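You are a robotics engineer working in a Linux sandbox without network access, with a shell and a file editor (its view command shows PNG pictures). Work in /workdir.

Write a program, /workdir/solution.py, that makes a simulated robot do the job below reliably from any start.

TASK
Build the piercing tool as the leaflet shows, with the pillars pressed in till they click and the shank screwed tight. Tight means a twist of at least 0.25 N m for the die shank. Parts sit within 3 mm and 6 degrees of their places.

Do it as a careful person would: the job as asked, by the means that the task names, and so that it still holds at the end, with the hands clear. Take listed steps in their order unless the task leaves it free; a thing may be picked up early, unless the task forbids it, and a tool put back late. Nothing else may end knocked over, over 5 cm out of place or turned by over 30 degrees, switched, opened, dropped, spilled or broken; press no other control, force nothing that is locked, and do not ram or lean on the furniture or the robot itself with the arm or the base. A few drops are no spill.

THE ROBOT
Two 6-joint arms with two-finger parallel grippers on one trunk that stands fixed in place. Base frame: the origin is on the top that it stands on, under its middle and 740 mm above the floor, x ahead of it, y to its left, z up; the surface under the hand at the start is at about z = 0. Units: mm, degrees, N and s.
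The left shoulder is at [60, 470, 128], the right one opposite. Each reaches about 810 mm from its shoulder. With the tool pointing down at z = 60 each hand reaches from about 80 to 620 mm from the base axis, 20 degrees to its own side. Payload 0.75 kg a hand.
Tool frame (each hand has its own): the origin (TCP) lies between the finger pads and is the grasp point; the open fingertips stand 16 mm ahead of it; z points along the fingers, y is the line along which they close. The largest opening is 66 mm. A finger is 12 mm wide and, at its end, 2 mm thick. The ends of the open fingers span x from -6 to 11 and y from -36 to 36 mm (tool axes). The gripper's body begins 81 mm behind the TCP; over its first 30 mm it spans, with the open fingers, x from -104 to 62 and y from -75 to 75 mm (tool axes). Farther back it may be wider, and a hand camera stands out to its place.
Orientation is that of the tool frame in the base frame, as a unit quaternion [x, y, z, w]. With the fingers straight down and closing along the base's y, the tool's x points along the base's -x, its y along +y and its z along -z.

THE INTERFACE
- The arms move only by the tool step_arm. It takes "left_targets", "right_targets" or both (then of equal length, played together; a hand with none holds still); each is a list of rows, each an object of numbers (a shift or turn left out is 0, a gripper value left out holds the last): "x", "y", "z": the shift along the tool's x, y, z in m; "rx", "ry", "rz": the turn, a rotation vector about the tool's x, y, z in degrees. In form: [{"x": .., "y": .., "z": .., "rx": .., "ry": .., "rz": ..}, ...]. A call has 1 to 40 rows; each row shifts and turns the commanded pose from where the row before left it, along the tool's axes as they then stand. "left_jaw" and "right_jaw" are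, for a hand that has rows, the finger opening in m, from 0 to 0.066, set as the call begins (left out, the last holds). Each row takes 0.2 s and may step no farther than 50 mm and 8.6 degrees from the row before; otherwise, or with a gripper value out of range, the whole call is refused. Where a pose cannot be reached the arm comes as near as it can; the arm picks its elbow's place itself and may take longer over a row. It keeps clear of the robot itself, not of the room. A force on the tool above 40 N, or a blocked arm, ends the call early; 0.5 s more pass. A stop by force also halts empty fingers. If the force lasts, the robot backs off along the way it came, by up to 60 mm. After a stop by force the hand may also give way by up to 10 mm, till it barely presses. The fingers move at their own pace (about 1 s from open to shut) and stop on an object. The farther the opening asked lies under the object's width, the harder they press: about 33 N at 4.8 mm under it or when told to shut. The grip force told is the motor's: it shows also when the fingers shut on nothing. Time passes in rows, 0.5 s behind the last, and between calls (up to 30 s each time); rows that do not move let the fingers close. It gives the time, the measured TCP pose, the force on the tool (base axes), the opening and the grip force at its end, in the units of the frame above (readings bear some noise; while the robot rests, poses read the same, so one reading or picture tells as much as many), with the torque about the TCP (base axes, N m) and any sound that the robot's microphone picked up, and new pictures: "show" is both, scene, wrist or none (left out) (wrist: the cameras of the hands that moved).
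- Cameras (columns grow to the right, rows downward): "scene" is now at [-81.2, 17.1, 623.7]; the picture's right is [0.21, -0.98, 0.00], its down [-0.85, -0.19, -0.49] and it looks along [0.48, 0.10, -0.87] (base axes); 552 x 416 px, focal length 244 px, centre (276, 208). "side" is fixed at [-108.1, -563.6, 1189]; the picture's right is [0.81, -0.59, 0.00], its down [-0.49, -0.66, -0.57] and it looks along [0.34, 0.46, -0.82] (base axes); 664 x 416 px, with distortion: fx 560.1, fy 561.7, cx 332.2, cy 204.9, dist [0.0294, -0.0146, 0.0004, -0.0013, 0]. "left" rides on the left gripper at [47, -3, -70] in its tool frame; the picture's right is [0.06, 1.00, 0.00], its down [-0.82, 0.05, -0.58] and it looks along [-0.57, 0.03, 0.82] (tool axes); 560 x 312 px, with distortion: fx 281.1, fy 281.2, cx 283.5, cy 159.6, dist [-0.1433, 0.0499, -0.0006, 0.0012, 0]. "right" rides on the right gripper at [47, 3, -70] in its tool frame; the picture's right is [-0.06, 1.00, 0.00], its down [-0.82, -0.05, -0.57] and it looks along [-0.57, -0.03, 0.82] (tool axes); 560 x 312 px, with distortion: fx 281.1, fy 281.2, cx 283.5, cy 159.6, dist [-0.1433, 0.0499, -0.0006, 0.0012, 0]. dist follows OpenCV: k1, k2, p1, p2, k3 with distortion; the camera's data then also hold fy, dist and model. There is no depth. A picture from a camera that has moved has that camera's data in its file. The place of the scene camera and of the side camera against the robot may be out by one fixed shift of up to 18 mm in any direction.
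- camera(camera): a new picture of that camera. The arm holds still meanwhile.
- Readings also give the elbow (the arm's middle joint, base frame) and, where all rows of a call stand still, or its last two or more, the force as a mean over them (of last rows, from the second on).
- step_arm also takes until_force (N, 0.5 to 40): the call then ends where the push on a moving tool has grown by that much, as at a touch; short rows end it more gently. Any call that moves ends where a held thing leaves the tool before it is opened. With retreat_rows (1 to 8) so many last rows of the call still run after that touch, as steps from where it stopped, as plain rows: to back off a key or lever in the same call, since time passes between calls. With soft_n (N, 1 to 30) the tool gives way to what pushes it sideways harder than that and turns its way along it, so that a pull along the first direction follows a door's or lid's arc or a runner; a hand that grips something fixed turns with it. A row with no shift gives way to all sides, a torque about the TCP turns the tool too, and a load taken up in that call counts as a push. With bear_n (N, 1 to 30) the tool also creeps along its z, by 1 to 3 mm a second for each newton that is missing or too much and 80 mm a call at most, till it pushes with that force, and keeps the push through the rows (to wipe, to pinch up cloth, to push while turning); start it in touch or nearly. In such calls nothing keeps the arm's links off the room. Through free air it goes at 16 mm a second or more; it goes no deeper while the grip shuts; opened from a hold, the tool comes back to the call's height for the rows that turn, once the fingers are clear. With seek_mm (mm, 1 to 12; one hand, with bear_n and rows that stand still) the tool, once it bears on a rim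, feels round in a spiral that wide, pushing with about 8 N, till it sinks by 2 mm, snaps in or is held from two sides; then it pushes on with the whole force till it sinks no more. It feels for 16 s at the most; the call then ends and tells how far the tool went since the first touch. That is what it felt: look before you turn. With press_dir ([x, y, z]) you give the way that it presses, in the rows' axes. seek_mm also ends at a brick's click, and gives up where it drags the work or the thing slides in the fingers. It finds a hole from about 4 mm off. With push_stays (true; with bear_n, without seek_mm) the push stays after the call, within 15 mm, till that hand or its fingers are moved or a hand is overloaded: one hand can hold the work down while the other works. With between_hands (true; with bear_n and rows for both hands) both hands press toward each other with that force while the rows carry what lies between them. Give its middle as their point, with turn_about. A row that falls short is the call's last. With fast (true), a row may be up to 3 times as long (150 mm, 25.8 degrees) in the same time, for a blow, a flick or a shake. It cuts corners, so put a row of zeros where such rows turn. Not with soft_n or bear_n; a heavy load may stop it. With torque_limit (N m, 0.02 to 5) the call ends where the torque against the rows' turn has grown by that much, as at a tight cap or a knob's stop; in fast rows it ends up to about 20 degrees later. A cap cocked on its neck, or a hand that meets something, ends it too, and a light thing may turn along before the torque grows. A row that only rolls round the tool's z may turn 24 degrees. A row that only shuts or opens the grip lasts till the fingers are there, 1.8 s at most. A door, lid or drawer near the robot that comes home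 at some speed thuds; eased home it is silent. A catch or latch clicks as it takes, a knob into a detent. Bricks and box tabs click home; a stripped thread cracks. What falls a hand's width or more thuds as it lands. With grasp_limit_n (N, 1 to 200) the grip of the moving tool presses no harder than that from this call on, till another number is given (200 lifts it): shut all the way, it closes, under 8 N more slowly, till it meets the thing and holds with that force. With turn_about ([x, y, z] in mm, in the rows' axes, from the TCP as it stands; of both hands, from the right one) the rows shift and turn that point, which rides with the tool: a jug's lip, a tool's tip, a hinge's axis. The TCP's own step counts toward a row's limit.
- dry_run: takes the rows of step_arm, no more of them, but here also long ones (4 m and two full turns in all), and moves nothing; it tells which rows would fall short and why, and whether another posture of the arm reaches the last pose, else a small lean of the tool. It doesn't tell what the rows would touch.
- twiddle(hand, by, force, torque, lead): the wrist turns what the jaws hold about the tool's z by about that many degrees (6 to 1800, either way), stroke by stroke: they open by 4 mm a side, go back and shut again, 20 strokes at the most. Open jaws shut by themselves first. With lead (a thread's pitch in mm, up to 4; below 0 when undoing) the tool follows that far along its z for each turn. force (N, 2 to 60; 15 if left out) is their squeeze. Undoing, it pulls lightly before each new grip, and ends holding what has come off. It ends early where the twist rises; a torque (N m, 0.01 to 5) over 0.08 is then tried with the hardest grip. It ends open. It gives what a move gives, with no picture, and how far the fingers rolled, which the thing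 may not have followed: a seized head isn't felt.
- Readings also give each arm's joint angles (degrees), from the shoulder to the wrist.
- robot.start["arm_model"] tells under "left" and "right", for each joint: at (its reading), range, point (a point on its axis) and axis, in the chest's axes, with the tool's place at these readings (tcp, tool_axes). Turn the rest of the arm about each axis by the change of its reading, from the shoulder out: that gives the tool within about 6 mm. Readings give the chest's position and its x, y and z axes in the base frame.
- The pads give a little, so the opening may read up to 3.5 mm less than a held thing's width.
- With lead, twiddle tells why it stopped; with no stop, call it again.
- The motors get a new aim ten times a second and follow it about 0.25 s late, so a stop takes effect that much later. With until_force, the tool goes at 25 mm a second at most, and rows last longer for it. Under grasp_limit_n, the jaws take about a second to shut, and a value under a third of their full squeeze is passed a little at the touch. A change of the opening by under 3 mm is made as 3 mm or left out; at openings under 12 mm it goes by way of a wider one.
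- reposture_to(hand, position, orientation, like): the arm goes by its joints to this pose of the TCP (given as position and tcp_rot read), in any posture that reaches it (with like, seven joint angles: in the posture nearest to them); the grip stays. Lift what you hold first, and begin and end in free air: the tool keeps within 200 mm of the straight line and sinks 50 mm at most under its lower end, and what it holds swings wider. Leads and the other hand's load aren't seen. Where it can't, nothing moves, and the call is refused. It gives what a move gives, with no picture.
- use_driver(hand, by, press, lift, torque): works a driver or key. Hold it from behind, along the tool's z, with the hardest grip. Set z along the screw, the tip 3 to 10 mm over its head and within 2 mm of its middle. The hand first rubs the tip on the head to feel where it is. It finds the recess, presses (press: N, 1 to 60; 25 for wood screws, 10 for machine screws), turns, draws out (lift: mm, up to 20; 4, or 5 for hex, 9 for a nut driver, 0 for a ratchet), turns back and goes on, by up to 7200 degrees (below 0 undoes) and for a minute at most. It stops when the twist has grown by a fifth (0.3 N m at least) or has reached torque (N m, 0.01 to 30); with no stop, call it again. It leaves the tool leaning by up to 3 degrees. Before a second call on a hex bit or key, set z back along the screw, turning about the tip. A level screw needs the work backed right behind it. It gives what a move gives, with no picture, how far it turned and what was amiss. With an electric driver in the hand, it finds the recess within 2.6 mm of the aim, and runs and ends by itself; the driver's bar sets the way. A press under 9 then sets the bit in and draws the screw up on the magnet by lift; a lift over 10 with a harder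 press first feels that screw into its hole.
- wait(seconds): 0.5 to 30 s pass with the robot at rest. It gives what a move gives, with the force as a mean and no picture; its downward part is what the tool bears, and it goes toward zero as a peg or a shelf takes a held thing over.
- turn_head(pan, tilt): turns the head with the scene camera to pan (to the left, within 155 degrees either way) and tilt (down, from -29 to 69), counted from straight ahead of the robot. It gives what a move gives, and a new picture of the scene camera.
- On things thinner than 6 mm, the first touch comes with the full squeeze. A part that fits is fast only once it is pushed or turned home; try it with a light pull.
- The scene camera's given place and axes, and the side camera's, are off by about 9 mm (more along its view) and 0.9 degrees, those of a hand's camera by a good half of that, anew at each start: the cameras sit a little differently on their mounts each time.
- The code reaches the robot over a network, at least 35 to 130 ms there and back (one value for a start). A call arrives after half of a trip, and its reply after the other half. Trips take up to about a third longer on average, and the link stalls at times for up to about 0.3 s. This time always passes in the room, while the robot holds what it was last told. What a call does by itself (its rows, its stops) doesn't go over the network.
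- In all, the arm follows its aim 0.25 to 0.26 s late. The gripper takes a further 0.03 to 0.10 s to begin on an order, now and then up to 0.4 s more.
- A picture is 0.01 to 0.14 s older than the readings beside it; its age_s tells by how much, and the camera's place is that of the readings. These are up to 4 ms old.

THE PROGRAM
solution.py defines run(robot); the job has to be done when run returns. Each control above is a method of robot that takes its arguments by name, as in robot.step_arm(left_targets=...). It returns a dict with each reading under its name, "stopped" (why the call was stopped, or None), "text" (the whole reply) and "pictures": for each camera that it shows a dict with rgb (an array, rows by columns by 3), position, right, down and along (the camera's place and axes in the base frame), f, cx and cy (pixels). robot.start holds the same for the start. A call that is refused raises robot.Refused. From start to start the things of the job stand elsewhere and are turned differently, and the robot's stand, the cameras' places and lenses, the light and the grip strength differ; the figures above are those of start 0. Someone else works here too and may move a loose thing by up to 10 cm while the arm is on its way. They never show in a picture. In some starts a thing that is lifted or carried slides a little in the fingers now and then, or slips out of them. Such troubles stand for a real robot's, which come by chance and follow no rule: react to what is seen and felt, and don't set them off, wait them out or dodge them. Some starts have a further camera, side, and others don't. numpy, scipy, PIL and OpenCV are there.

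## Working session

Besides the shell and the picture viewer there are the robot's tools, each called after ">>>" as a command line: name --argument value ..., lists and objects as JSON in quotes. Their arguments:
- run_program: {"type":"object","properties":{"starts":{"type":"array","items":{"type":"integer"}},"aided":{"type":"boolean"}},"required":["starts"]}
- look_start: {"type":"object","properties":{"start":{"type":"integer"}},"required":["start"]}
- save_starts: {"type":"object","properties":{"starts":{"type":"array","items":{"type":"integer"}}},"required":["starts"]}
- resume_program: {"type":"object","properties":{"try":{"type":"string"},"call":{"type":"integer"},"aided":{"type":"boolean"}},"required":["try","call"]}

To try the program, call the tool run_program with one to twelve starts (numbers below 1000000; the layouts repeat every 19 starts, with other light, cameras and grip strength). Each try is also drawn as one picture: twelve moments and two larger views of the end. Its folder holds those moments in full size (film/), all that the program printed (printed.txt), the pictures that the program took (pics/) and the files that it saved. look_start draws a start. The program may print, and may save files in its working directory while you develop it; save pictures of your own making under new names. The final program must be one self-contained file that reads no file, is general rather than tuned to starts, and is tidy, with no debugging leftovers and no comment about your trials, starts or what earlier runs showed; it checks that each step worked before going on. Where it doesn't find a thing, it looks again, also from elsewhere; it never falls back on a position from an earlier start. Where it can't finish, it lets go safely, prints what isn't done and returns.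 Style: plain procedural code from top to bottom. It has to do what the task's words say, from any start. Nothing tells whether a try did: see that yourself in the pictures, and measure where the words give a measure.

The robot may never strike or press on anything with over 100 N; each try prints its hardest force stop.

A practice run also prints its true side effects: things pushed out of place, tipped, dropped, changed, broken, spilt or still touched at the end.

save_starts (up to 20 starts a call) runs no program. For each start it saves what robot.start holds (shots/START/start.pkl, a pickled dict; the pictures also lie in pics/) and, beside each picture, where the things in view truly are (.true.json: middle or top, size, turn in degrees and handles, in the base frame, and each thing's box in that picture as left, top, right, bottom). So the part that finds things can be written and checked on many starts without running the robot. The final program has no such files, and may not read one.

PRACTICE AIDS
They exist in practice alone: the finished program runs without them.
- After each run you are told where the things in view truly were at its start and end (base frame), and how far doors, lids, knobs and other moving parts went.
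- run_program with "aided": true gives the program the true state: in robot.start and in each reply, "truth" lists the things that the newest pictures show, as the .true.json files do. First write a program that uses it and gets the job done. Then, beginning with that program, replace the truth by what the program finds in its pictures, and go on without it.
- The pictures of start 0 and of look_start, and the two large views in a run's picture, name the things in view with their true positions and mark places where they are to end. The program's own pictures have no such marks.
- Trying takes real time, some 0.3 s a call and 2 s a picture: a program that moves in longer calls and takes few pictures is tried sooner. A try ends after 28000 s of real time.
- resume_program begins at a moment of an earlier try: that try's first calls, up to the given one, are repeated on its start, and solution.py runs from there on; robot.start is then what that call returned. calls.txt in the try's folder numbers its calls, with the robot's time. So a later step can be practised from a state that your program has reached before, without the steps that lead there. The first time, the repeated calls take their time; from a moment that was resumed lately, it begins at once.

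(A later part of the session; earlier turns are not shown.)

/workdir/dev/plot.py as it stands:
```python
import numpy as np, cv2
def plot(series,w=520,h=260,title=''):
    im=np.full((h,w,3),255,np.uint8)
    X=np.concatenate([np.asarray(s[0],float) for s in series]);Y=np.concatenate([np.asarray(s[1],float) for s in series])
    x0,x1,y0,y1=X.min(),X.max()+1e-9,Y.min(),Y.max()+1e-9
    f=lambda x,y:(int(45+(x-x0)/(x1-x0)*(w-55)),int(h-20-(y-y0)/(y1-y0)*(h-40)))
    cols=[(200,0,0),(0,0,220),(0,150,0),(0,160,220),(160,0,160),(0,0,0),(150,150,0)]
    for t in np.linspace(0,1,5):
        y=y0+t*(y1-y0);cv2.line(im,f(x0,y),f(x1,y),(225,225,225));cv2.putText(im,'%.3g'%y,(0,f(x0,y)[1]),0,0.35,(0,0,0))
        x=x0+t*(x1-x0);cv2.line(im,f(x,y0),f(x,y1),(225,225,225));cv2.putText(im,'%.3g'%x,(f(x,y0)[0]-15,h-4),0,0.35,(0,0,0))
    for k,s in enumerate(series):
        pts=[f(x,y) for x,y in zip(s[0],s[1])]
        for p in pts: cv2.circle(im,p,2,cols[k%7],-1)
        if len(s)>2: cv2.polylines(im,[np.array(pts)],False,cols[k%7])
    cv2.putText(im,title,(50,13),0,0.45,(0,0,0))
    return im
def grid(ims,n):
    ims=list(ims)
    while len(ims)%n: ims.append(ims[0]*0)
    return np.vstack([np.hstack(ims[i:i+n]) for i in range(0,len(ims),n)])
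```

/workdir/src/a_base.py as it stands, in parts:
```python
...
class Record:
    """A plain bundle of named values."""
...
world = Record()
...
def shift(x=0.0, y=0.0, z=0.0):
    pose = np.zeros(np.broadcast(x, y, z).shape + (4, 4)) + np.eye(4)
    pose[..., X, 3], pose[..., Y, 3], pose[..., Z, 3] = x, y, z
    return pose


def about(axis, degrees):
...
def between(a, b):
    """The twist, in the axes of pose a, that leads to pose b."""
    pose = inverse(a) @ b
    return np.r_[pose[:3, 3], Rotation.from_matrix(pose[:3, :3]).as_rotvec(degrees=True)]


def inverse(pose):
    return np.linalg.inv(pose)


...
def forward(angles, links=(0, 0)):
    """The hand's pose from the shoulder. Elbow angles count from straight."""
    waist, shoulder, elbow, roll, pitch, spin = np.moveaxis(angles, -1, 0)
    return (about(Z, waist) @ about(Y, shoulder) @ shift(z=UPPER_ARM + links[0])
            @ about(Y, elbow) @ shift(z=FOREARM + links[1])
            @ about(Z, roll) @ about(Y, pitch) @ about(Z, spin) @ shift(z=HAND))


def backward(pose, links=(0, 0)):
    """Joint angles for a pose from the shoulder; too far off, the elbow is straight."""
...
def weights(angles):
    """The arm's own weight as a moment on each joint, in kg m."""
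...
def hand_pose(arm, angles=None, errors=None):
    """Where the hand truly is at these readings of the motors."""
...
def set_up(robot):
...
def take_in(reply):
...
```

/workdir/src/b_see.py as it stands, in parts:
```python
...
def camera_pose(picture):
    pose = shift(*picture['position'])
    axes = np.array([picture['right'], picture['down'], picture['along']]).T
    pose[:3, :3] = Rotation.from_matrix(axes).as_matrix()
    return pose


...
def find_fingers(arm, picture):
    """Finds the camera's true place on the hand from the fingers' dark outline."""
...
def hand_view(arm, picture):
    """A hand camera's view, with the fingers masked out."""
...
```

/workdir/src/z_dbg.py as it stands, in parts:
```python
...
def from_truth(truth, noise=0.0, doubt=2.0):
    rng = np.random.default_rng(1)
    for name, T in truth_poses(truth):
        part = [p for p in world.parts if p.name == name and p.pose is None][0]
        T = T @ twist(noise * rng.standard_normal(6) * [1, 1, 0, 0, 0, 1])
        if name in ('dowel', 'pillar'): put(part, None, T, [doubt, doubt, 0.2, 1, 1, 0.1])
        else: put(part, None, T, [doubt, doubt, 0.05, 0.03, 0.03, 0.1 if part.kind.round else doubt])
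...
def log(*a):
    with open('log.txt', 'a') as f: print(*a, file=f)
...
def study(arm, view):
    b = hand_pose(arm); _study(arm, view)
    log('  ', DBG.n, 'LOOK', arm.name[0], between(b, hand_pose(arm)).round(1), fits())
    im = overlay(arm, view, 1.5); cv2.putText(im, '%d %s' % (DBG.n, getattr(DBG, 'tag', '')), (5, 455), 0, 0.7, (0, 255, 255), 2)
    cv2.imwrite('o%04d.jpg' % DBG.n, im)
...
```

```bash
cd /workdir/runs/$(ls /workdir/runs | tail -1); cut -c1-210 log.txt | head -120
```

```text
   3 l rows 16 at [320.9 429.5 259. ] miss [ 0.9 -0.5 -1. ] dq [-0.16  0.17  0.04  0.11 -0.2  -0.3 ] F [ 2. -1.  1.] w 66.1 
   4 r rows 12 at [ 319.3 -430.2  258.2] miss [-0.7 -0.2 -1.8] dq [-0.05  0.21  0.16  0.04  0.2  -0.02] F [2. 1. 1.] w 66.1 
   5 l rows 15 at [303.9 143.  228.4] miss [-0.2 -0.1 -1.6] dq [ 0.05  0.19  0.04 -0.18  0.07  0.42] F [-1.  2. -1.] w 66.1 
   6 LOOK l [ 3.2  5.3  2.9 -0.2  3.   0.8] shoe:0.93/21.5/1.4 rack:0.90/1.8/0.3 bridge:0.82/3.3/0.4 plate:0.95/3.7/1.2 dowel:0.85/1.6/0.4 pillar:0.88/1.8/0.4 spring:1.00/2.7/0.3 bush:0.82/1.2/1.1 dowel:0.86/1.
   7 l rows 12 at [321.9 120.5 169.1] miss [-0.2  1.4 -0.9] dq [-0.01  0.01  0.17  0.21  0.17 -0.06] F [-0.  0.  1.] w 66.1 
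   8 LOOK l [-1.1  1.4 -0.4  0.3 -0.3 -0.1] shoe:1.00/2.0/1.7 rack:1.00/0.8/1.2 bridge:0.85/0.7/1.0 dowel:0.83/0.5/0.6 button:0.73/2.7/0.5 dowel:0.86/0.6/0.2 bush:0.64/0.3/0.4 punch:0.96/1.6/0.5
   9 l rows 20 at [275.4 183.8 200.7] miss [1.2 0.6 0.7] dq [ 0.03  0.02 -0.18  0.35  0.13 -0.26] F [ 2. -3.  1.] w 66.1 
   10 LOOK l [ 0.1  0.7 -0.1  0.3 -0.1  0.1] shoe:0.98/1.6/0.5 rack:0.96/0.3/1.0 block:1.00/2.8/0.5 plate:0.84/0.5/1.3 dowel:0.88/0.2/0.4 pillar:0.74/0.4/0.3 spring:0.99/0.4/0.3 bush:0.70/0.3/0.7 punch:0.96/1.2
   11 l rows 19 at [320.6 429.8 259.8] miss [ 0.6 -0.2 -0.2] dq [-0.03  0.07 -0.02  0.02 -0.12 -0.06] F [ 2. -1.  1.] w 66.1 
   12 r rows 18 at [292.6 -48.4 229.9] miss [ 1.   1.2 -0.1] dq [ 0.04  0.33 -0.47 -0.19  0.13  0.03] F [-2. -3. -1.] w 66.1 
   13 LOOK r [ 3.1 -4.8  1.1  0.9  1.9 -2. ] shoe:1.00/21.0/1.4 rack:0.90/0.5/1.1 block:0.97/1.0/1.5 bridge:0.97/0.4/0.8 dowel:0.57/0.5/0.5 button:0.85/0.2/0.4 pillar:0.83/0.8/0.9 spring:1.00/0.3/0.5 pillar:0.8
   14 r rows 11 at [292.  -48.2 171.9] miss [0.4 1.4 1.9] dq [ 0.07 -0.08 -0.21 -0.06 -0.2   0.22] F [-0.  0.  1.] w 66.1 
   15 LOOK r [ 0.1 -0.5 -0.1 -0.  -0.1  0. ] shoe:0.96/1.7/0.5 block:0.95/0.5/0.6 bridge:1.00/0.3/0.1 plate:1.00/0.8/1.7 shank:0.86/0.9/1.3 button:0.93/0.2/0.6 pillar:0.62/1.1/0.6 spring:0.99/0.2/0.3 spring:0.9
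   16 r rows 20 at [289.3 -53.4 198.7] miss [-1.1 -1.8 -1.3] dq [-0.1  -0.05  0.26  0.31  0.32 -0.22] F [-0. -1. -2.] w 66.1 
   17 LOOK r [-0.4  0.1  0.7  0.2  0.   0.1] shoe:0.99/1.5/0.7 rack:0.98/0.5/1.1 dowel:0.63/0.3/0.4 pillar:0.89/0.4/0.5 spring:0.97/0.4/0.9 bush:0.74/0.7/1.8 dowel:0.66/0.5/0.5 button:0.72/0.5/1.3 pillar:0.75/0
   18 r rows 18 at [ 321.5 -430.   259.4] miss [ 1.5 -0.  -0.6] dq [ 0.   -0.05  0.16 -0.07 -0.6  -0.37] F [2. 1. 1.] w 66.1 
==== dowel 8 0.8019769482943911
   19 r rows 18 at [ 347.6 -111.6   83.6] miss [-1.5 -1.2 -0.5] dq [ 0.08 -0.02  0.1  -0.04  0.38  0.31] F [-2. -2. -0.] w 25.9 
   20 LOOK r [-1.1  0.8  0.7 -0.   0.  -0.1] shoe:0.95/2.6/0.6 rack:0.88/1.1/1.4 pillar:0.59/0.8/0.7 bush:0.80/0.9/0.2 dowel:0.95/0.8/0.5 button:0.89/0.6/1.2 pillar:0.67/0.9/0.7
   21 r rows 6 at [ 353.8 -107.3   58.7] miss [1.3 1.3 1.3] dq [-0.06  0.15 -0.49  0.09  0.22 -0.04] F [ 0. -1.  1.] w 25.9 
   22 r rows 5 at [ 352.5 -108.7   51.6] miss [-0.7 -0.5  0.2] dq [-0.04 -0.26  0.4   0.18 -0.34 -0.06] F [0. 0. 2.] w 25.9 
   23 r rows 2 at [ 353.1 -109.4   49.6] miss [-0.1 -1.1 -1.8] dq [-0.02 -0.    0.39 -0.15 -0.36  0.14] F [-2. -3.  0.] w 25.9 
   24 r rows 3 at [ 352.8 -108.    51.8] miss [-0.4  0.2  0.3] dq [ 0.08  0.03 -0.12 -0.06  0.22  0.19] F [-2. -2. -0.] w 25.9 
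   25 r rows 2 at [ 352.9 -107.2   50.7] miss [-0.3  1.  -0.7] dq [ 0.1   0.03  0.12 -0.   -0.37 -0.29] F [1. 2. 1.] w 25.9 
   26 r rows 2 at [ 353.1 -108.1   52.3] miss [-0.1  0.1  0.8] dq [ 0.01  0.04 -0.27  0.07  0.42 -0.09] F [-1. -1. -1.] w 25.9 
settle [ 0.18 -0.11 -0.83]
   27 LOOK r [ 0.1 -0.1  0.   0.   0.   0.1] shoe:1.00/1.3/0.3 rack:0.93/0.9/0.6 dowel:0.84/0.8/0.8 button:0.87/0.8/0.4
closed 8.8 33.0 [-0.54 -0.   -0.51 -0.03 -0.25  0.25] [-0.3  -0.14 -0.5 ]
   29 LOOK r [-0.1  0.  -0.   0.   0.  -0. ] shoe:0.95/0.6/0.3 rack:0.94/0.5/0.7 dowel:0.87/3.3/0.3 button:0.83/0.5/0.9
in hand change [-0.04  0.12  0.05 -0.08 -0.17 -0.01] [([354.0, -63.0, 31.0], [6.0, 56.0], 0, -93.0), ([352.0, -109.0, 31.0], [6.0, 56.0], 0, -92.0)]
   30 r rows 8 at [ 353.5 -108.8   75.7] miss [-0.2 -1.1 -3.5] dq [-0.17  0.22  0.34  0.26 -0.32 -0.21] F [ 1. -1. -1.] w 8.8 contact
   31 LOOK r [ 0.  -0.1  0.2  0.   0.   0. ] shoe:0.93/0.9/0.9 rack:0.84/0.6/0.4 bush:0.87/0.7/0.3 dowel:0.94/0.9/0.4 button:0.87/0.5/0.9
lifted [-0.1   0.01  0.01  0.02  0.17  0.01] 8.8 [([354.0, -63.0, 31.0], [6.0, 56.0], 0, -93.0), ([352.0, -110.0, 54.0], [29.0, 79.0], 0, -92.0)]
   32 r rows 23 at [370.2  41.5  86.2] miss [2.  1.6 1.2] dq [-0.1   0.12 -0.39  0.06 -0.32  0.03] F [-1. -2.  0.] w 8.8 
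   33 LOOK r [-0.5  0.2 -0.7  0.   0.1 -0.2] shoe:0.96/3.3/0.8 spring:0.91/0.8/0.4 dowel:0.62/0.6/0.1 bush:0.80/0.8/1.0
in hand change [-0.01  0.02 -0.02  0.   -0.01  0.  ]
   34 r rows 7 at [367.8  38.1  71.4] miss [-0.5 -1.8 -4.6] dq [-0.06  0.29  0.27  0.02  0.14 -0.12] F [ 4.  6. -0.] w 8.8 
   35 LOOK r [ 0.2  0.1  0.1 -0.   0.  -0. ] shoe:0.92/0.9/1.1 spring:0.78/0.7/0.7 dowel:0.71/0.6/0.4 bush:0.78/0.6/1.0
   36 r rows 4 at [367.4  38.2  71.5] miss [-0.8 -1.7 -1.6] dq [ 0.02 -0.02  0.28 -0.12  0.24 -0.06] F [ 1.  5. -1.] w 8.8 
   37 r rows 3 at [368.7  40.   73.3] miss [0.5 0.1 0.3] dq [ 0.03 -0.37  0.68 -0.2  -0.73  0.31] F [ 1.  1. -1.] w 8.8 
   38 r rows 2 at [367.5  40.5  73.2] miss [-0.7  0.6  0.2] dq [-0.    0.38 -0.78  0.27  0.66 -0.13] F [-3. -4. -1.] w 8.8 
   39 r rows 2 at [368.3  39.   70.2] miss [ 0.1 -0.9 -2.8] dq [-0.03  0.21  0.1  -0.08  0.04 -0.12] F [ 4.  6. -0.] w 8.8 
   40 r rows 3 at [368.9  39.6  73.3] miss [ 0.7 -0.3  0.3] dq [ 0.    0.04 -0.12 -0.23  0.08  0.55] F [ 0. -1. -2.] w 8.8 
   41 r rows 2 at [367.6  40.3  74.1] miss [-0.6  0.4  1.1] dq [ 0.03 -0.22  0.23  0.12 -0.2  -0.14] F [3. 5. 0.] w 8.8 
   42 r rows 2 at [367.8  40.1  73.4] miss [-0.4  0.2  0.4] dq [-0.01  0.08 -0.23  0.15  0.22 -0.12] F [-4. -5. -1.] w 8.8 
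settle [ 0.51 -0.22 -0.39]
   43 r rows 4 at [368.6  39.1  70. ] miss [ 0.4 -0.8  0. ] dq [ 0.01  0.22 -0.44 -0.25  0.54 -0.07] F [-1. -2. -1.] w 8.8 contact
h 23 foot 23.0 [ 1.2 -0.1 15.  -0.1 -0.4  0.1]
   44 r rows 4 at [368.6  40.6  70.5] miss [0.4 0.7 3.5] dq [-0.03  0.2  -1.04  0.09  0.81 -0.15] F [ 2.  4. -0.] w 8.8 contact
h 20 foot 23.5 [-0.5  0.7 15.5 -0.   0.1  0.1]
   45 LOOK r [-0.  -0.1  0.   0.   0.   0.1] shoe:0.88/0.6/0.7 spring:0.75/0.6/0.9 dowel:0.76/0.6/0.4 bush:0.84/0.5/1.0
[([354.0, -63.0, 31.0], [6.0, 56.0], 0, -93.0), ([368.0, 39.0, 48.0], [23.0, 73.0], 0, -64.0)]
   46 r rows 2 at [368.7  40.4  70.7] miss [-0.  -0.1  0.1] dq [-0.08  0.12 -0.26  0.23  0.26 -0.  ] F [ 2.  5. -0.] w 8.8 contact
   48 r rows 9 at [365.6  34.4 112.9] miss [ 0.1 -1.1 -1.6] dq [-0.05 -0.16  0.59 -0.04 -0.28  0.04] F [ 0.  1. -1.] w 19.6 
   49 LOOK r [-0.4  0.1  0.  -0.  -0.1 -0. ] shoe:0.86/0.8/1.1 spring:0.90/0.7/0.5 dowel:0.76/3.6/3.4 spring:0.89/0.5/0.6 bush:0.81/0.5/1.3
placed [-0.2   0.58  3.37  1.21  0.5   0.04] [([354.0, -63.0, 31.0], [6.0, 56.0], 0, -93.0), ([367.0, 38.0, 35.0], [10.0, 60.0], 0, -61.0)]
==== dowel 16 1.4919772241203382
   50 r rows 23 at [ 320.7 -428.9  262.2] miss [0.7 1.1 2.2] dq [ 0.18 -0.03 -0.4   0.06  0.07 -0.08] F [2. 1. 1.] w 19.6 
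   51 l rows 24 at [347.3 -55.1  85. ] miss [-0.4  1.4  1.1] dq [ 0.06 -0.27  0.26 -0.12  0.18 -0.17] F [-2.  5. -0.] w 25.9 
   52 LOOK l [-0.5  0.1  1.  -0.1  0.1 -0. ] shoe:1.00/4.6/0.5 rack:0.97/1.8/1.7 dowel:0.84/0.6/0.7 bush:0.79/0.5/0.8 punch:0.63/1.4/0.7 pillar:0.70/0.6/0.9 bush:0.77/0.5/0.3
   53 l rows 6 at [353.6 -62.6  58.6] miss [ 1.  -0.4  0.5] dq [ 0.13  0.31 -0.71 -0.23  0.52 -0.16] F [-2.  4. -0.] w 25.9 
   54 l rows 5 at [353.8 -63.6  50.8] miss [ 0.  -0.2 -1.5] dq [ 0.04 -0.06  0.44 -0.13 -0.62  0.32] F [-2.  2.  0.] w 25.9 
   55 l rows 2 at [352.9 -61.9  50.4] miss [-0.9  1.5 -1.9] dq [-0.03 -0.03  0.35  0.08  0.08  0.42] F [-2.  5. -0.] w 25.9 
   56 l rows 3 at [352.9 -63.1  51.4] miss [-0.9  0.3 -0.8] dq [ 0.01 -0.02  0.17 -0.24 -0.02  0.06] F [-2.  4. -0.] w 25.9 
   57 l rows 2 at [353.7 -64.   51.8] miss [-0.  -0.6 -0.4] dq [-0.02  0.26 -0.42 -0.04  0.28 -0.13] F [-2.  5. -0.] w 25.9 
   58 l rows 2 at [354.8 -63.7  52.3] miss [ 1.  -0.3  0.1] dq [-0.03  0.27 -0.51  0.32  0.34 -0.24] F [ 2. -3. -1.] w 25.9 
   59 l rows 2 at [354.9 -63.6  52.6] miss [ 1.1 -0.2  0.3] dq [-0.01  0.15 -0.33  0.31  0.16  0.28] F [ 2. -4. -0.] w 25.9 
   60 l rows 2 at [354.7 -63.   51.6] miss [ 1.   0.4 -0.7] dq [ 0.06 -0.26  0.69  0.15 -0.82 -0.38] F [ 2. -4. -0.] w 25.9 
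settle [-0.99 -0.3   0.71]
   61 LOOK l [-0.   0.2  0.2  0.1 -0.  -0. ] rack:0.91/1.2/0.5 dowel:0.75/0.8/0.7 bush:0.83/0.4/0.3 pillar:0.94/0.6/0.5 bush:0.80/0.6/0.5
closed 8.4 32.7 [ 0.41 -0.26 -0.34  0.19  0.15 -0.13] [ 2.67 -5.27  0.16]
   63 LOOK l [-0.  0.  0.  0. -0.  0.] rack:0.86/0.6/0.4 dowel:0.75/3.1/0.9 pillar:1.00/0.5/0.3 bush:0.93/0.5/0.7
in hand change [-0.33  0.3   0.03 -0.4  -0.52  0.01] [([354.0, -62.0, 31.0], [6.0, 56.0], 1, -93.0), ([367.0, 38.0, 35.0], [10.0, 60.0], 0, -61.0)]
   64 l rows 8 at [353.5 -61.4  76. ] miss [-1.1  1.4 -1.9] dq [ 0.07 -0.17  0.61 -0.32 -0.18  0.44] F [-0. -0. -2.] w 8.4 contact
   65 LOOK l [-0.1 -0.4 -0.1  0.  -0.   0. ] rack:0.94/0.8/1.5 dowel:0.79/1.0/0.6 pillar:0.77/0.7/0.8 bush:0.79/0.6/1.0
lifted [-0.02  0.25 -0.02  0.27  0.07 -0.01] 8.4 [([353.0, -61.0, 56.0], [31.0, 82.0], 1, -93.0), ([367.0, 38.0, 35.0], [10.0, 60.0], 0, -61.0)]
   66 l rows 25 at [349.3 104.3  84.3] miss [0.9 0.8 0.6] dq [ 0.13 -0.02 -0.11  0.05  0.21  0.29] F [ 0. -0.  1.] w 8.4 
   67 LOOK l [-0.5  0.6 -0.1 -0.1 -0.  -0.1] shoe:0.91/2.2/1.0 dowel:0.86/0.7/0.8 bush:0.83/0.5/0.3
in hand change [ 0.05  0.14 -0.03  0.14 -0.03 -0.01]
   68 l rows 6 at [347.2 102.6  75.4] miss [-1.1 -1.   0.7] dq [-0.16 -0.12  0.07 -0.09 -0.11 -0.21] F [1. 1. 1.] w 8.4 
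   69 LOOK l [-0.2  0.1 -0.  -0.   0.  -0.1] shoe:0.94/0.8/1.1 dowel:0.87/0.6/0.6 bush:0.95/0.4/0.5
   70 l rows 5 at [347.3 103.7  70.6] miss [-1.1  0.2 -1.1] dq [-0.13  0.01  0.21  0.13 -0.13 -0.  ] F [ 0. -0.  1.] w 8.4 
   71 l rows 2 at [347.7 104.2  70.5] miss [-0.6  0.6 -1.2] dq [ 0.04  0.02  0.2  -0.17 -0.1   0.35] F [-2.  1. -1.] w 8.4 
   72 l rows 2 at [348.8 104.8  71.7] miss [0.4 1.3 0. ] dq [ 0.07 -0.01 -0.04  0.21  0.29 -0.36] F [-0.  1. -1.] w 8.4 
   73 l rows 2 at [345.7 101.2  71.9] miss [-2.7 -2.4  0.1] dq [-0.3   0.02 -0.06 -0.47  0.01  0.3 ] F [ 0. -1.  0.] w 8.4 
   74 l rows 3 at [349.2 103.6  71.9] miss [0.9 0.  0.1] dq [ 0.16  0.02 -0.03 -0.21 -0.12  0.49] F [ 1. -2. -1.] w 8.4 
   75 l rows 2 at [348.8 105.1  71.8] miss [0.4 1.6 0.1] dq [ 0.08 -0.1   0.11  0.25  0.13 -0.23] F [ 2. -2. -1.] w 8.4 
   76 l rows 2 at [348.7 103.   72.5] miss [ 0.3 -0.6  0.7] dq [ 0.02 -0.01 -0.12 -0.09  0.01  0.02] F [-2.  2. -1.] w 8.4 
settle [-0.34  0.7  -0.74]
   77 l rows 4 at [348.9 103.2  69.3] miss [ 0.6 -0.3  0.5] dq [-0.03 -0.07  0.06  0.21 -0.26 -0.06] F [ 0. -0.  2.] w 8.4 contact
h 23 foot 23.5 [ 0.4  0.8 15.5  0.3 -0.1 -0.1]
   78 l rows 4 at [348.5 103.1  68.6] miss [ 0.1 -0.4  2.8] dq [-0.02 -0.29 -0.12 -0.01  0.17 -0.01] F [-1.  2.  6.] w 8.4 contact
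h 20 foot 22.8 [ 0.6  0.3 14.8  0.2 -0.2 -0. ]
   79 l rows 5 at [349.  102.4  67.6] miss [ 0.7 -1.1  4.9] dq [-0.02 -0.56 -0.04  0.01 -0.14  0.08] F [-1.  2.  9.] w 8.4 contact
h 17 foot 21.9 [ 1.5  1.2 13.9  0.5 -0.5 -0.1]
   80 LOOK l [-0.1 -0.1 -0.1 -0.  -0.   0. ] shoe:0.92/0.8/0.8 dowel:0.94/0.6/1.1 bush:0.87/0.4/0.3
[([349.0, 103.0, 46.0], [21.0, 72.0], 2, -94.0), ([367.0, 38.0, 35.0], [10.0, 60.0], 0, -61.0)]
   81 l rows 2 at [349.  102.3  67.7] miss [-0.  -0.   0.1] dq [-0.   -0.01 -0.01 -0.    0.02  0.  ] F [-0. -1.  4.] w 8.4 contact
   83 l rows 9 at [340.2 113.2 109.6] miss [-0.5  0.7 -0.9] dq [ 0.09 -0.05  0.25 -0.24 -0.14  0.2 ] F [-1. -0. -2.] w 19.6 
   84 LOOK l [-0.  -0.3  0.1 -0.1  0.   0. ] shoe:0.97/0.9/0.7 rack:0.95/0.4/0.2 plate:0.59/0.7/0.4 dowel:0.60/4.4/1.9 punch:0.90/0.4/0.8 bush:0.76/0.3/0.2 punch:0.67/0.3/0.4
placed [ 1.39  1.35  6.57  0.89 -0.59  0.01] [([349.0, 103.0, 46.0], [21.0, 72.0], 2, -94.0), ([367.0, 38.0, 35.0], [10.0, 60.0], 0, -61.0)]
==== block 0 2.1814197760808076
   85 l rows 16 at [143.9 207.5  43.1] miss [-0.2 -0.8 -0.4] dq [-0.22  0.03  0.06  0.24 -0.35 -0.4 ] F [ 0. -0.  1.] w 65.8 
   86 LOOK l [ 1.   1.4  0.9  0.  -0.   0. ] block:0.93/3.9/1.3 spring:1.00/0.9/0.3 spring:0.92/0.7/0.4
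   87 l rows 4 at [144.  208.5  24.4] miss [ 0.   0.2 -0.1] dq [-0.09 -0.1   0.15  0.18 -0.19 -0.11] F [0. 1. 1.] w 65.8 
   88 l rows 4 at [144.4 207.6  20.1] miss [ 0.4 -0.7  1.6] dq [-0.03 -0.12 -0.26  0.14  0.39 -0.02] F [-0.  0.  1.] w 65.8 
   89 l rows 2 at [144.1 207.9  18.9] miss [ 0.1 -0.4  0.4] dq [ 0.24  0.01 -0.11 -0.46  0.11  0.17] F [-0. -0.  1.] w 65.8 
   90 l rows 2 at [144.  208.5  18.1] miss [-0.   0.3 -0.4] dq [-0.01  0.21 -0.16  0.04  0.28  0.07] F [ 1. -1.  0.] w 65.8 
settle [ 0.01 -0.34  0.38]
   91 LOOK l [ 0.   0.1  0.2  0.  -0.  -0.1] block:0.85/1.5/0.7 spring:0.97/0.6/0.7
closed 49.7 32.8 [ 0.42  0.07  0.1  -0.   -0.   -0.  ] [ 1.59 -0.68  3.71]
   93 LOOK l [-0. -0. -0.  0. -0. -0.] block:0.90/2.8/0.7
in hand change [-0.16  0.43 -0.04  0.13  0.21  0.03] [([142.0, 210.0, 8.0], [0.0, 16.0], 0, -36.0)]
   94 l rows 7 at [143.1 211.2  35.9] miss [-0.7  2.2 -1.8] dq [ 0.06  0.16  0.26 -0.13  0.06  0.  ] F [-0. -0. -6.] w 49.7 contact
   95 LOOK l [ 0.2 -0.1  0.2  0.   0.1  0.1] block:0.80/0.7/0.5 spring:1.00/0.8/0.9 spring:0.98/0.7/0.7
lifted [ 0.03 -0.01 -0.05 -0.   -0.05  0.01] 49.7 [([141.0, 212.0, 26.0], [18.0, 35.0], 0, -36.0)]
   96 l rows 22 at [356.7  69.6  90.5] miss [-0.7  1.6 -5.9] dq [ 0.09  0.54  0.24 -0.13  0.07 -0.08] F [-3.  4. -5.] w 49.7 
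   97 LOOK l [ 0.4 -0.2 -0.1  0.1 -0.1 -0.1] rack:1.00/1.5/0.5 block:0.77/0.6/0.5 pillar:0.94/0.4/0.4 spring:1.00/1.1/1.0 punch:0.80/0.4/0.3 bush:0.75/0.6/0.9 punch:1.00/0.8/1.0
in hand change [ 0.   -0.01 -0.04  0.   -0.04  0.01]
   98 l rows 3 at [358.3  67.5  88. ] miss [ 0.9 -0.5  0.5] dq [ 0.    0.02 -0.15  0.13 -0.07 -0.08] F [ 2. -2.  2.] w 49.7 
```

```bash
cd /workdir/dev; cut -c1-210 ../runs/012_start0/log.txt | tail -n +121; cat > t.py <<'E'
for f in ('a_base',): exec(open(f'/workdir/src/{f}.py').read())
import pickle
np.set_printoptions(suppress=True, precision=3, linewidth=200)
L=pickle.load(open('../runs/012_start0/log.pkl','rb'))
for h,sg in(('left',np.array([-1,1,1,-1,1,-1])),('right',np.ones(6))):
    D=[];E=[];last=None
    sh=shift(60,470 if h=='left' else -470,128)
    for l in L:
        r=l['r'];q=np.delete(r[h+'_joint angles'],2)*sg+[0,11.227,-11.227,0,0,0]
        if last is not None and abs(q-last).max()<0.15: continue
        last=q
        T=shift(*r[h+'_position']);T[:3,:3]=Rotation.from_quat(r[h+'_tcp_rot']).as_matrix()
        D.append(between(sh@forward(q),T));E.append(np.array(r[h+'_elbow'])-(sh@about(Z,q[0])@about(Y,q[1])@shift(z=305.85))[:3,3])
    print(h,len(D),np.mean(D,0),np.std(D,0),np.mean(E,0),np.std(E,0))
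for l in L[19:31]: r=l['r'];print(r['time'],r['right_position'],r['right_tcp_rot'],r['right_joint angles'],r['right_elbow'],'|',r['left_position'],r['left_tcp_rot'],r['left_joint angles'],r['chest position'])
E
python t.py
```

```text
   99 LOOK l [ 0.1 -0.   0.  -0.   0.  -0. ] rack:0.99/0.4/0.8 block:0.76/0.6/0.5 pillar:0.92/0.4/0.3 spring:0.95/0.7/1.1 punch:0.77/0.3/0.4 bush:0.87/0.4/0.4
   100 l rows 5 at [357.8  67.1  85.2] miss [ 0.4 -0.9  0.8] dq [-0.1  -0.08 -0.02  0.2  -0.24 -0.08] F [ 2. -3.  4.] w 49.7 
   101 l rows 2 at [355.8  67.9  84.5] miss [-1.6 -0.1  0.1] dq [-0.12 -0.11  0.17 -0.1   0.02 -0.01] F [-0. -0.  0.] w 49.7 
   102 l rows 2 at [356.1  68.3  84.4] miss [-1.3  0.3 -0. ] dq [-0.06 -0.06  0.1  -0.13  0.16  0.22] F [-3.  3. -3.] w 49.7 
   103 l rows 2 at [357.8  68.   84.6] miss [ 0.4 -0.   0.2] dq [ 0.08  0.11 -0.21 -0.11  0.19  0.18] F [-3.  4. -3.] w 49.7 
   104 l rows 2 at [357.8  67.9  84.9] miss [ 0.4 -0.1  0.4] dq [ 0.06 -0.05  0.   -0.08 -0.09  0.16] F [ 4. -5. -2.] w 49.7 
   105 l rows 2 at [357.   68.3  84.6] miss [-0.4  0.3  0.2] dq [-0.02 -0.03  0.02  0.01  0.11  0.05] F [ 0. -1. -1.] w 49.7 
   106 l rows 2 at [357.1  67.7  84.6] miss [-0.3 -0.3  0.2] dq [-0.07 -0.08  0.09  0.04 -0.14 -0.  ] F [ 0. -1.  3.] w 49.7 
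settle [ 0.27  0.36 -0.22]
   107 l rows 4 at [357.8  67.1  84.1] miss [ 0.4 -0.9  2.7] dq [-0.01 -0.28 -0.04 -0.03 -0.16 -0.01] F [ 0. -3.  4.] w 49.7 contact
h 63.56522181219226 foot 66.2 [ 1.   0.6 42.2  0.3 -0.4 -0. ]
   108 l rows 5 at [358.3  66.3  82.7] miss [ 0.9 -1.7  4.3] dq [-0.04 -0.42 -0.12  0.02 -0.28 -0.04] F [-0. -3.  4.] w 49.7 contact
h 60.56522181219226 foot 64.8 [ 1.8  1.2 40.8  0.5 -0.6 -0. ]
   109 LOOK l [-0.1  0.  -0.2 -0.  -0.  -0. ] rack:0.99/0.4/1.9 block:0.34/0.5/0.5 pillar:0.96/0.4/0.2 spring:0.97/0.7/0.2 punch:0.94/0.3/0.3 bush:0.94/0.4/0.4
[([359.0, 69.0, 74.0], [63.0, 85.0], 4, -94.0)]
   110 l rows 2 at [358.4  66.3  82.8] miss [0.1 0.1 0. ] dq [ 0.02 -0.    0.01 -0.   -0.    0.02] F [ 0. -2.  4.] w 49.7 contact
   112 l rows 9 at [362.3  68.6 131.3] miss [2.6 0.7 3.6] dq [ 0.31 -0.34 -0.12 -0.05 -0.12 -0.16] F [ 1. -0. -2.] w 59.8 
   113 LOOK l [-0.1  0.1  0.2  0.1  0.1  0.1] shoe:0.96/0.7/0.6 rack:0.97/0.3/1.1 block:0.24/2.8/2.5 plate:0.97/0.6/0.3 pillar:0.81/0.4/0.7 spring:1.00/0.5/0.5 bush:0.69/0.3/1.2 punch:0.94/0.2/0.5 button:0.76/0
placed [ 1.98  1.31 40.94  0.52 -0.65  0.03] [([361.0, 66.0, 67.0], [47.0, 87.0], 15, -96.0)]
==== button None inf
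left 54 [-0.076  0.025 -0.045  0.    -0.048 -0.042] [0.268 0.262 0.32  0.062 0.069 0.053] [ 0.059 -0.066  0.155] [0.341 0.336 0.292]
right 34 [-0.122 -0.043  0.028 -0.013 -0.049  0.047] [0.188 0.293 0.324 0.053 0.069 0.054] [ 0.143 -0.015  0.101] [0.372 0.326 0.335]
58.4 [345.4, -106.1, 85.5] [-0.213, 0.974, 0.032, 0.074] [53.1, 18.7, 0.0, 92.8, -3.2, 59.6, 29.7] [152.1, -348.0, 392.9] | [320.5, 428.3, 260.7] [0.067, 0.997, -0.002, 0.026] [9.1, -19.7, 0.0, 104.0, -0.1, 92.8, 1.4] [0.2, 0.0, 127.9]
60.5 [350.9, -103.3, 61.2] [-0.213, 0.973, 0.035, 0.078] [52.7, 21.2, 0.0, 94.0, -3.3, 55.4, 29.7] [159.0, -339.1, 386.0] | [320.5, 428.4, 260.7] [0.067, 0.997, -0.002, 0.026] [9.1, -19.7, 0.0, 104.0, -0.1, 92.8, 1.4] [0.2, 0.0, 127.9]
62.3 [349.7, -104.8, 54.2] [-0.213, 0.973, 0.036, 0.078] [52.7, 21.4, 0.0, 95.2, -3.3, 54.0, 29.7] [160.0, -339.0, 384.8] | [320.5, 428.4, 260.7] [0.067, 0.997, -0.002, 0.026] [9.1, -19.7, 0.0, 104.0, -0.1, 92.8, 1.4] [0.2, 0.0, 127.9]
63.6 [350.2, -105.4, 52.2] [-0.213, 0.973, 0.033, 0.078] [52.7, 21.7, 0.0, 95.1, -3.5, 54.1, 29.8] [160.8, -338.0, 385.1] | [320.5, 428.5, 260.7] [0.067, 0.997, -0.002, 0.026] [9.1, -19.7, 0.0, 104.0, -0.1, 92.8, 1.4] [0.2, 0.0, 127.9]
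65.2 [349.9, -104.0, 54.3] [-0.213, 0.974, 0.033, 0.077] [52.8, 21.8, 0.0, 94.7, -3.5, 54.5, 30.0] [161.1, -337.1, 385.0] | [320.4, 428.5, 260.8] [0.067, 0.997, -0.002, 0.026] [9.1, -19.7, 0.0, 104.0, -0.1, 92.8, 1.4] [0.2, 0.0, 127.9]
66.5 [350.0, -103.3, 53.3] [-0.217, 0.972, 0.035, 0.079] [52.8, 21.8, 0.0, 94.9, -3.4, 54.0, 29.4] [161.1, -337.1, 385.0] | [320.4, 428.5, 260.8] [0.067, 0.997, -0.002, 0.026] [9.1, -19.7, 0.0, 104.0, -0.1, 92.8, 1.4] [0.2, 0.0, 127.9]
67.9 [350.2, -104.1, 54.8] [-0.214, 0.973, 0.033, 0.076] [52.8, 21.7, 0.0, 94.5, -3.4, 54.8, 29.7] [161.0, -338.1, 385.1] | [320.4, 428.6, 260.8] [0.067, 0.997, -0.002, 0.026] [9.1, -19.7, 0.0, 104.0, -0.1, 92.8, 1.4] [0.2, 0.0, 127.9]
68.7 [350.3, -104.0, 55.0] [-0.214, 0.973, 0.033, 0.076] [52.8, 21.7, 0.0, 94.5, -3.3, 54.8, 29.7] [161.0, -338.1, 385.1] | [320.4, 428.6, 260.8] [0.067, 0.997, -0.002, 0.026] [9.1, -19.7, 0.0, 104.0, -0.1, 92.8, 1.4] [0.2, 0.0, 127.9]
70.9 [350.7, -103.8, 55.6] [-0.212, 0.974, 0.034, 0.078] [52.7, 21.7, 0.0, 94.5, -3.4, 54.7, 29.9] [161.0, -338.1, 385.1] | [320.4, 428.6, 260.8] [0.066, 0.997, -0.002, 0.026] [9.1, -19.7, 0.0, 104.0, -0.1, 92.8, 1.4] [0.2, 0.0, 127.9]
71.7 [350.8, -103.7, 55.8] [-0.212, 0.974, 0.034, 0.078] [52.7, 21.7, 0.0, 94.4, -3.4, 54.7, 29.9] [161.0, -338.1, 385.1] | [320.3, 428.6, 260.8] [0.066, 0.997, -0.002, 0.026] [9.1, -19.7, 0.0, 104.0, -0.1, 92.8, 1.4] [0.2, 0.0, 127.9]
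74.3 [350.6, -104.8, 78.1] [-0.212, 0.974, 0.034, 0.075] [52.6, 19.9, 0.0, 92.6, -3.0, 58.6, 29.3] [156.0, -344.1, 389.9] | [320.3, 428.7, 260.9] [0.066, 0.997, -0.002, 0.026] [9.1, -19.7, 0.0, 104.0, -0.1, 92.8, 1.4] [0.2, 0.0, 127.9]
75.0 [350.7, -104.7, 78.4] [-0.212, 0.974, 0.034, 0.075] [52.6, 19.9, 0.0, 92.5, -3.0, 58.6, 29.3] [156.0, -344.1, 389.9] | [320.3, 428.7, 260.9] [0.066, 0.997, -0.002, 0.026] [9.1, -19.7, 0.0, 104.0, -0.1, 92.8, 1.4] [0.2, 0.0, 127.9]
```

```bash
cd /workdir/dev; cat > t.py <<'E'
for f in ('a_base',): exec(open(f'/workdir/src/{f}.py').read())
import pickle
np.set_printoptions(suppress=True, precision=2, linewidth=220,sign=' ',floatmode='fixed')
L=pickle.load(open('../runs/012_start0/log.pkl','rb'))
for l in L:
    if 'aim' in l and (34<=l['n']<=44 or 68<=l['n']<=77): print(l['n'],'want',l['goal']-l['q0'],'moved',l['q']-l['q0'],'lead',l['aim']-l['q'],l['r'][l['arm']+'_moment'])
from plot import *
ims=[]
for h in('left','right'):
  for j in range(6):
    D=np.array([(np.clip(l['q'][j]-l['q0'][j],-2,2),l['aim'][j]-l['q'][j]+weights(l['q'])[j]*[0,1.1,1.3,0,2,0][j]) for l in L if l.get('arm')==h and l['free'] and l['held']!='block'])
    ims.append(plot([(D[:,0],D[:,1])],title=f'{h} {j}'))
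cv2.imwrite('../v/a.png',grid(ims,3))
E
python t.py
```

```text
34 want [ 0.10 -0.48  2.92 -0.12 -2.00  0.20] moved [ 0.05 -0.19  3.19 -0.10 -1.85  0.09] lead [ 0.39 -2.33 -0.15 -0.29 -0.01  0.28] [-0.07, 0.04, 0.04]
36 want [ 0.04 -0.17  0.08 -0.01 -0.61  0.14] moved [ 0.06 -0.19  0.36 -0.14 -0.36  0.08] lead [ 0.36 -2.29 -0.40 -0.19 -0.24  0.48] [-0.03, 0.04, 0.01]
37 want [-0.02  0.02 -0.28  0.12 -0.24  0.06] moved [ 0.01 -0.35  0.40 -0.08 -0.98  0.38] lead [ 0.12 -1.52 -1.65  0.24  0.56  0.16] [-0.07, -0.02, 0.04]
38 want [-0.03  0.37 -0.68  0.20  0.73 -0.31] moved [-0.03  0.74 -1.46  0.48  1.39 -0.44] lead [-0.17 -0.80 -0.80  0.03 -0.22 -0.27] [-0.05, -0.03, -0.04]
39 want [ 0.00 -0.38  0.78 -0.27 -0.66  0.13] moved [-0.02 -0.17  0.87 -0.35 -0.62  0.01] lead [-0.11 -2.33 -0.22 -0.24 -0.04  0.10] [-0.03, 0.04, -0.03]
40 want [ 0.03 -0.21 -0.10  0.08 -0.04  0.12] moved [ 0.03 -0.18 -0.22 -0.15  0.04  0.67] lead [ 0.15 -2.33 -0.94  0.14 -0.10 -0.22] [0.02, 0.0, 0.04]
41 want [-0.00 -0.04  0.12  0.23 -0.08 -0.55] moved [ 0.03 -0.26  0.35  0.35 -0.28 -0.69] lead [ 0.10 -2.09 -0.39  0.17  0.14 -0.20] [-0.03, 0.01, -0.05]
42 want [-0.03  0.22 -0.23 -0.12  0.20  0.14] moved [-0.04  0.30 -0.45  0.03  0.42  0.02] lead [-0.17 -0.79 -0.82 -0.19 -0.11  0.02] [0.01, -0.05, -0.05]
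43 want [ 0.01 -0.04  0.72 -0.15 -0.76  0.13] moved [ 0.01  0.18  0.28 -0.40 -0.22  0.06] lead [-0.12 -1.87  0.18 -0.02 -0.61  0.14] [0.07, -0.02, 0.02]
44 want [-0.01 -0.17  0.92  0.24 -1.07  0.07] moved [-0.04  0.04 -0.12  0.34 -0.25 -0.08] lead [-0.16 -2.39  0.78  0.05 -0.88  0.22] [-0.07, 0.0, 0.04]
68 want [-0.13  0.76  0.87 -0.31 -1.59 -0.14] moved [-0.29  0.65  0.94 -0.40 -1.70 -0.35] lead [-0.25 -0.45  0.00 -0.16 -0.33  0.08] [0.06, 0.03, 0.04]
70 want [ 0.18  0.34  0.22 -0.02 -0.43  0.34] moved [ 0.05  0.35  0.43  0.11 -0.57  0.34] lead [ 0.38 -0.47 -0.20 -0.30 -0.21  0.65] [0.03, 0.0, 0.04]
71 want [ 0.13 -0.01 -0.21 -0.13  0.13  0.00] moved [ 0.18  0.01 -0.01 -0.30  0.03  0.36] lead [ 0.32 -0.70 -1.00 -0.11  0.07  0.30] [0.02, -0.02, 0.04]
72 want [-0.04 -0.02 -0.20  0.17  0.10 -0.35] moved [ 0.03 -0.03 -0.24  0.38  0.39 -0.71] lead [-0.15 -1.15 -0.94 -0.35 -0.16  0.29] [0.01, 0.06, -0.05]
73 want [-0.07  0.01  0.04 -0.21 -0.29  0.36] moved [-0.36  0.03 -0.02 -0.68 -0.28  0.66] lead [-0.02 -1.04 -0.48  0.16 -0.30  0.20] [0.03, 0.0, 0.04]
74 want [ 0.30 -0.02  0.06  0.47 -0.01 -0.30] moved [ 0.45 -0.00  0.03  0.26 -0.13  0.19] lead [ 0.24 -1.50 -0.06  0.20 -0.19 -0.36] [0.0, 0.02, 0.01]
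75 want [-0.16 -0.02  0.03  0.21  0.12 -0.49] moved [-0.08 -0.12  0.15  0.46  0.24 -0.72] lead [-0.22 -1.72 -0.18 -0.14 -0.20 -0.01] [-0.05, -0.02, -0.06]
76 want [-0.08  0.10 -0.11 -0.25 -0.13  0.23] moved [-0.06  0.09 -0.23 -0.34 -0.12  0.25] lead [-0.22 -0.47 -0.84 -0.01 -0.28  0.19] [-0.07, -0.05, 0.05]
77 want [-0.02  0.27  0.37  0.10 -0.51 -0.04] moved [-0.05  0.20  0.43  0.31 -0.77 -0.10] lead [-0.18 -0.40 -0.17 -0.19 -0.02  0.21] [0.03, 0.05, 0.03]
```

View /workdir/v/a.png

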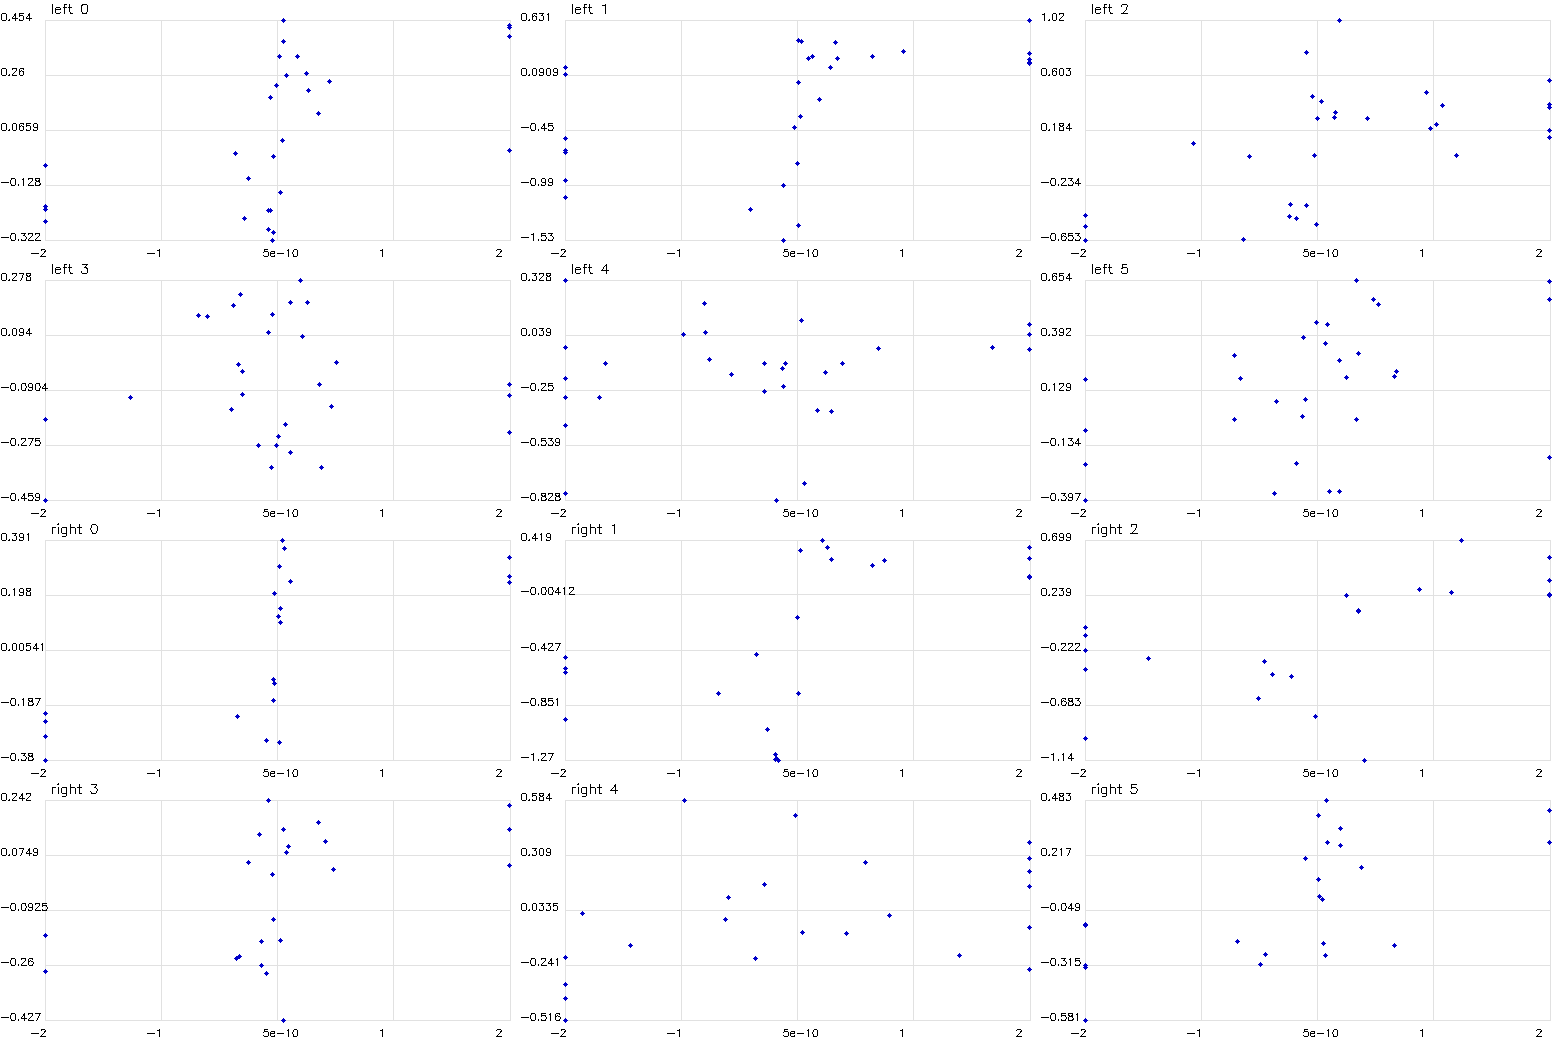

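```bash
cd /workdir/dev; cat > t.py <<'E'
for f in ('a_base','b_see'): exec(open(f'/workdir/src/{f}.py').read())
import pickle,json,glob
np.set_printoptions(suppress=True, precision=2, linewidth=220,sign=' ',floatmode='fixed')
def rd(r,h):
    T=shift(*r[h+'_position']);T[:3,:3]=Rotation.from_quat(r[h+'_tcp_rot']).as_matrix();return T
L=pickle.load(open('../runs/008_start1/log.pkl','rb'))
for h in('left','right'):
    M=[inverse(rd(l['r'],h))@camera_pose(l['r']['pictures'][h]) for l in L if h in l['r'].get('pictures',{})]
    D=np.array([between(np.eye(4),m@inverse(M[0])) for m in M]);print(h,D.std(0))
    J=[l for l in L if l['tag']=='jaw' and l['h']==h]
    for l in J: print(between(rd(J[0]['r'],h),rd(l['r'],h)),between(camera_pose(J[0]['r']['pictures'][h])@inverse(M[0]),camera_pose(l['r']['pictures'][h])@inverse(M[0])))
# EKF innovations with camera derived readings
exec(open('/workdir/src/z_dbg.py').read().split('DBG = ')[0])
st=pickle.load(open('../shots/1/start.pkl','rb'))
for mode in (0,1):
    set_up(Record(start=st));M0={a.name:a.camera for a in world.arms}
    for arm in world.arms: arm.camera=find_fingers(arm,st['pictures'][arm.name])[0]
    from_truth(L[3]['r']['truth'],0,2);D={'left':[],'right':[]}
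    for i,l in enumerate(L):
        h=l['h'];r=l['r']
        if h not in r.get('pictures',{}): continue
        take_in(r);arm=world.arms[h=='right']
        if mode: arm.angles=backward(inverse(arm.shoulder)@camera_pose(r['pictures'][h])@inverse(M0[h]))
        b=hand_pose(arm);study(arm,hand_view(arm,r['pictures'][h]));D[h].append(between(b,hand_pose(arm)))
    for h in D: print(mode,h,np.std(D[h][6:-6],0)*10)
E
python t.py
```

```text
left [ 0.28  0.21  0.14  0.04  0.04  0.05]
[ 0.00  0.00  0.00 -0.00 -0.00 -0.00] [ 0.00  0.00  0.00 -0.00  0.00  0.00]
[-0.36  0.53 -1.40  0.23 -0.34 -0.00] [-0.16  0.70 -1.37  0.17 -0.23  0.02]
[-0.34  0.54 -1.90  0.35 -0.34  0.00] [-0.23  0.74 -1.81  0.23 -0.30  0.02]
[-0.34  0.54 -2.00  0.35 -0.34  0.00] [-0.21  0.79 -1.91  0.21 -0.29 -0.01]
[-0.33  0.65 -2.50  0.35 -0.34  0.00] [-0.18  0.90 -2.29  0.20 -0.27 -0.01]
[-0.31  0.86 -2.89  0.35 -0.34  0.00] [-0.16  0.97 -2.78  0.23 -0.27  0.01]
right [ 0.17  0.17  0.16  0.05  0.04  0.05]
[-0.00  0.00  0.00  0.00 -0.00 -0.00] [ 0.00  0.00  0.00  0.00 -0.00  0.00]
[ 0.80 -0.11 -0.18 -0.35  0.12  0.23] [ 0.92  0.10 -0.30 -0.28  0.09  0.04]
[ 0.90 -0.31 -0.18 -0.23  0.12  0.23] [ 1.03 -0.12 -0.28 -0.26  0.10  0.05]
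[ 1.10 -0.41 -0.17 -0.23  0.12  0.23] [ 1.15 -0.24 -0.27 -0.25  0.11  0.05]
[ 1.20 -0.61 -0.07 -0.23  0.12  0.23] [ 1.26 -0.36 -0.16 -0.24  0.12  0.06]
[ 1.40 -0.81 -0.06 -0.23  0.12  0.23] [ 1.68 -0.40 -0.14 -0.22  0.14  0.07]
0 left [ 3.16  2.63  2.69  0.64  0.53  1.25]
0 right [ 2.51  2.51  1.92  0.75  0.59  0.84]
1 left [ 3.09  2.80  3.09  0.40  0.44  1.01]
1 right [ 3.16  2.73  2.22  0.55  0.60  1.58]
```

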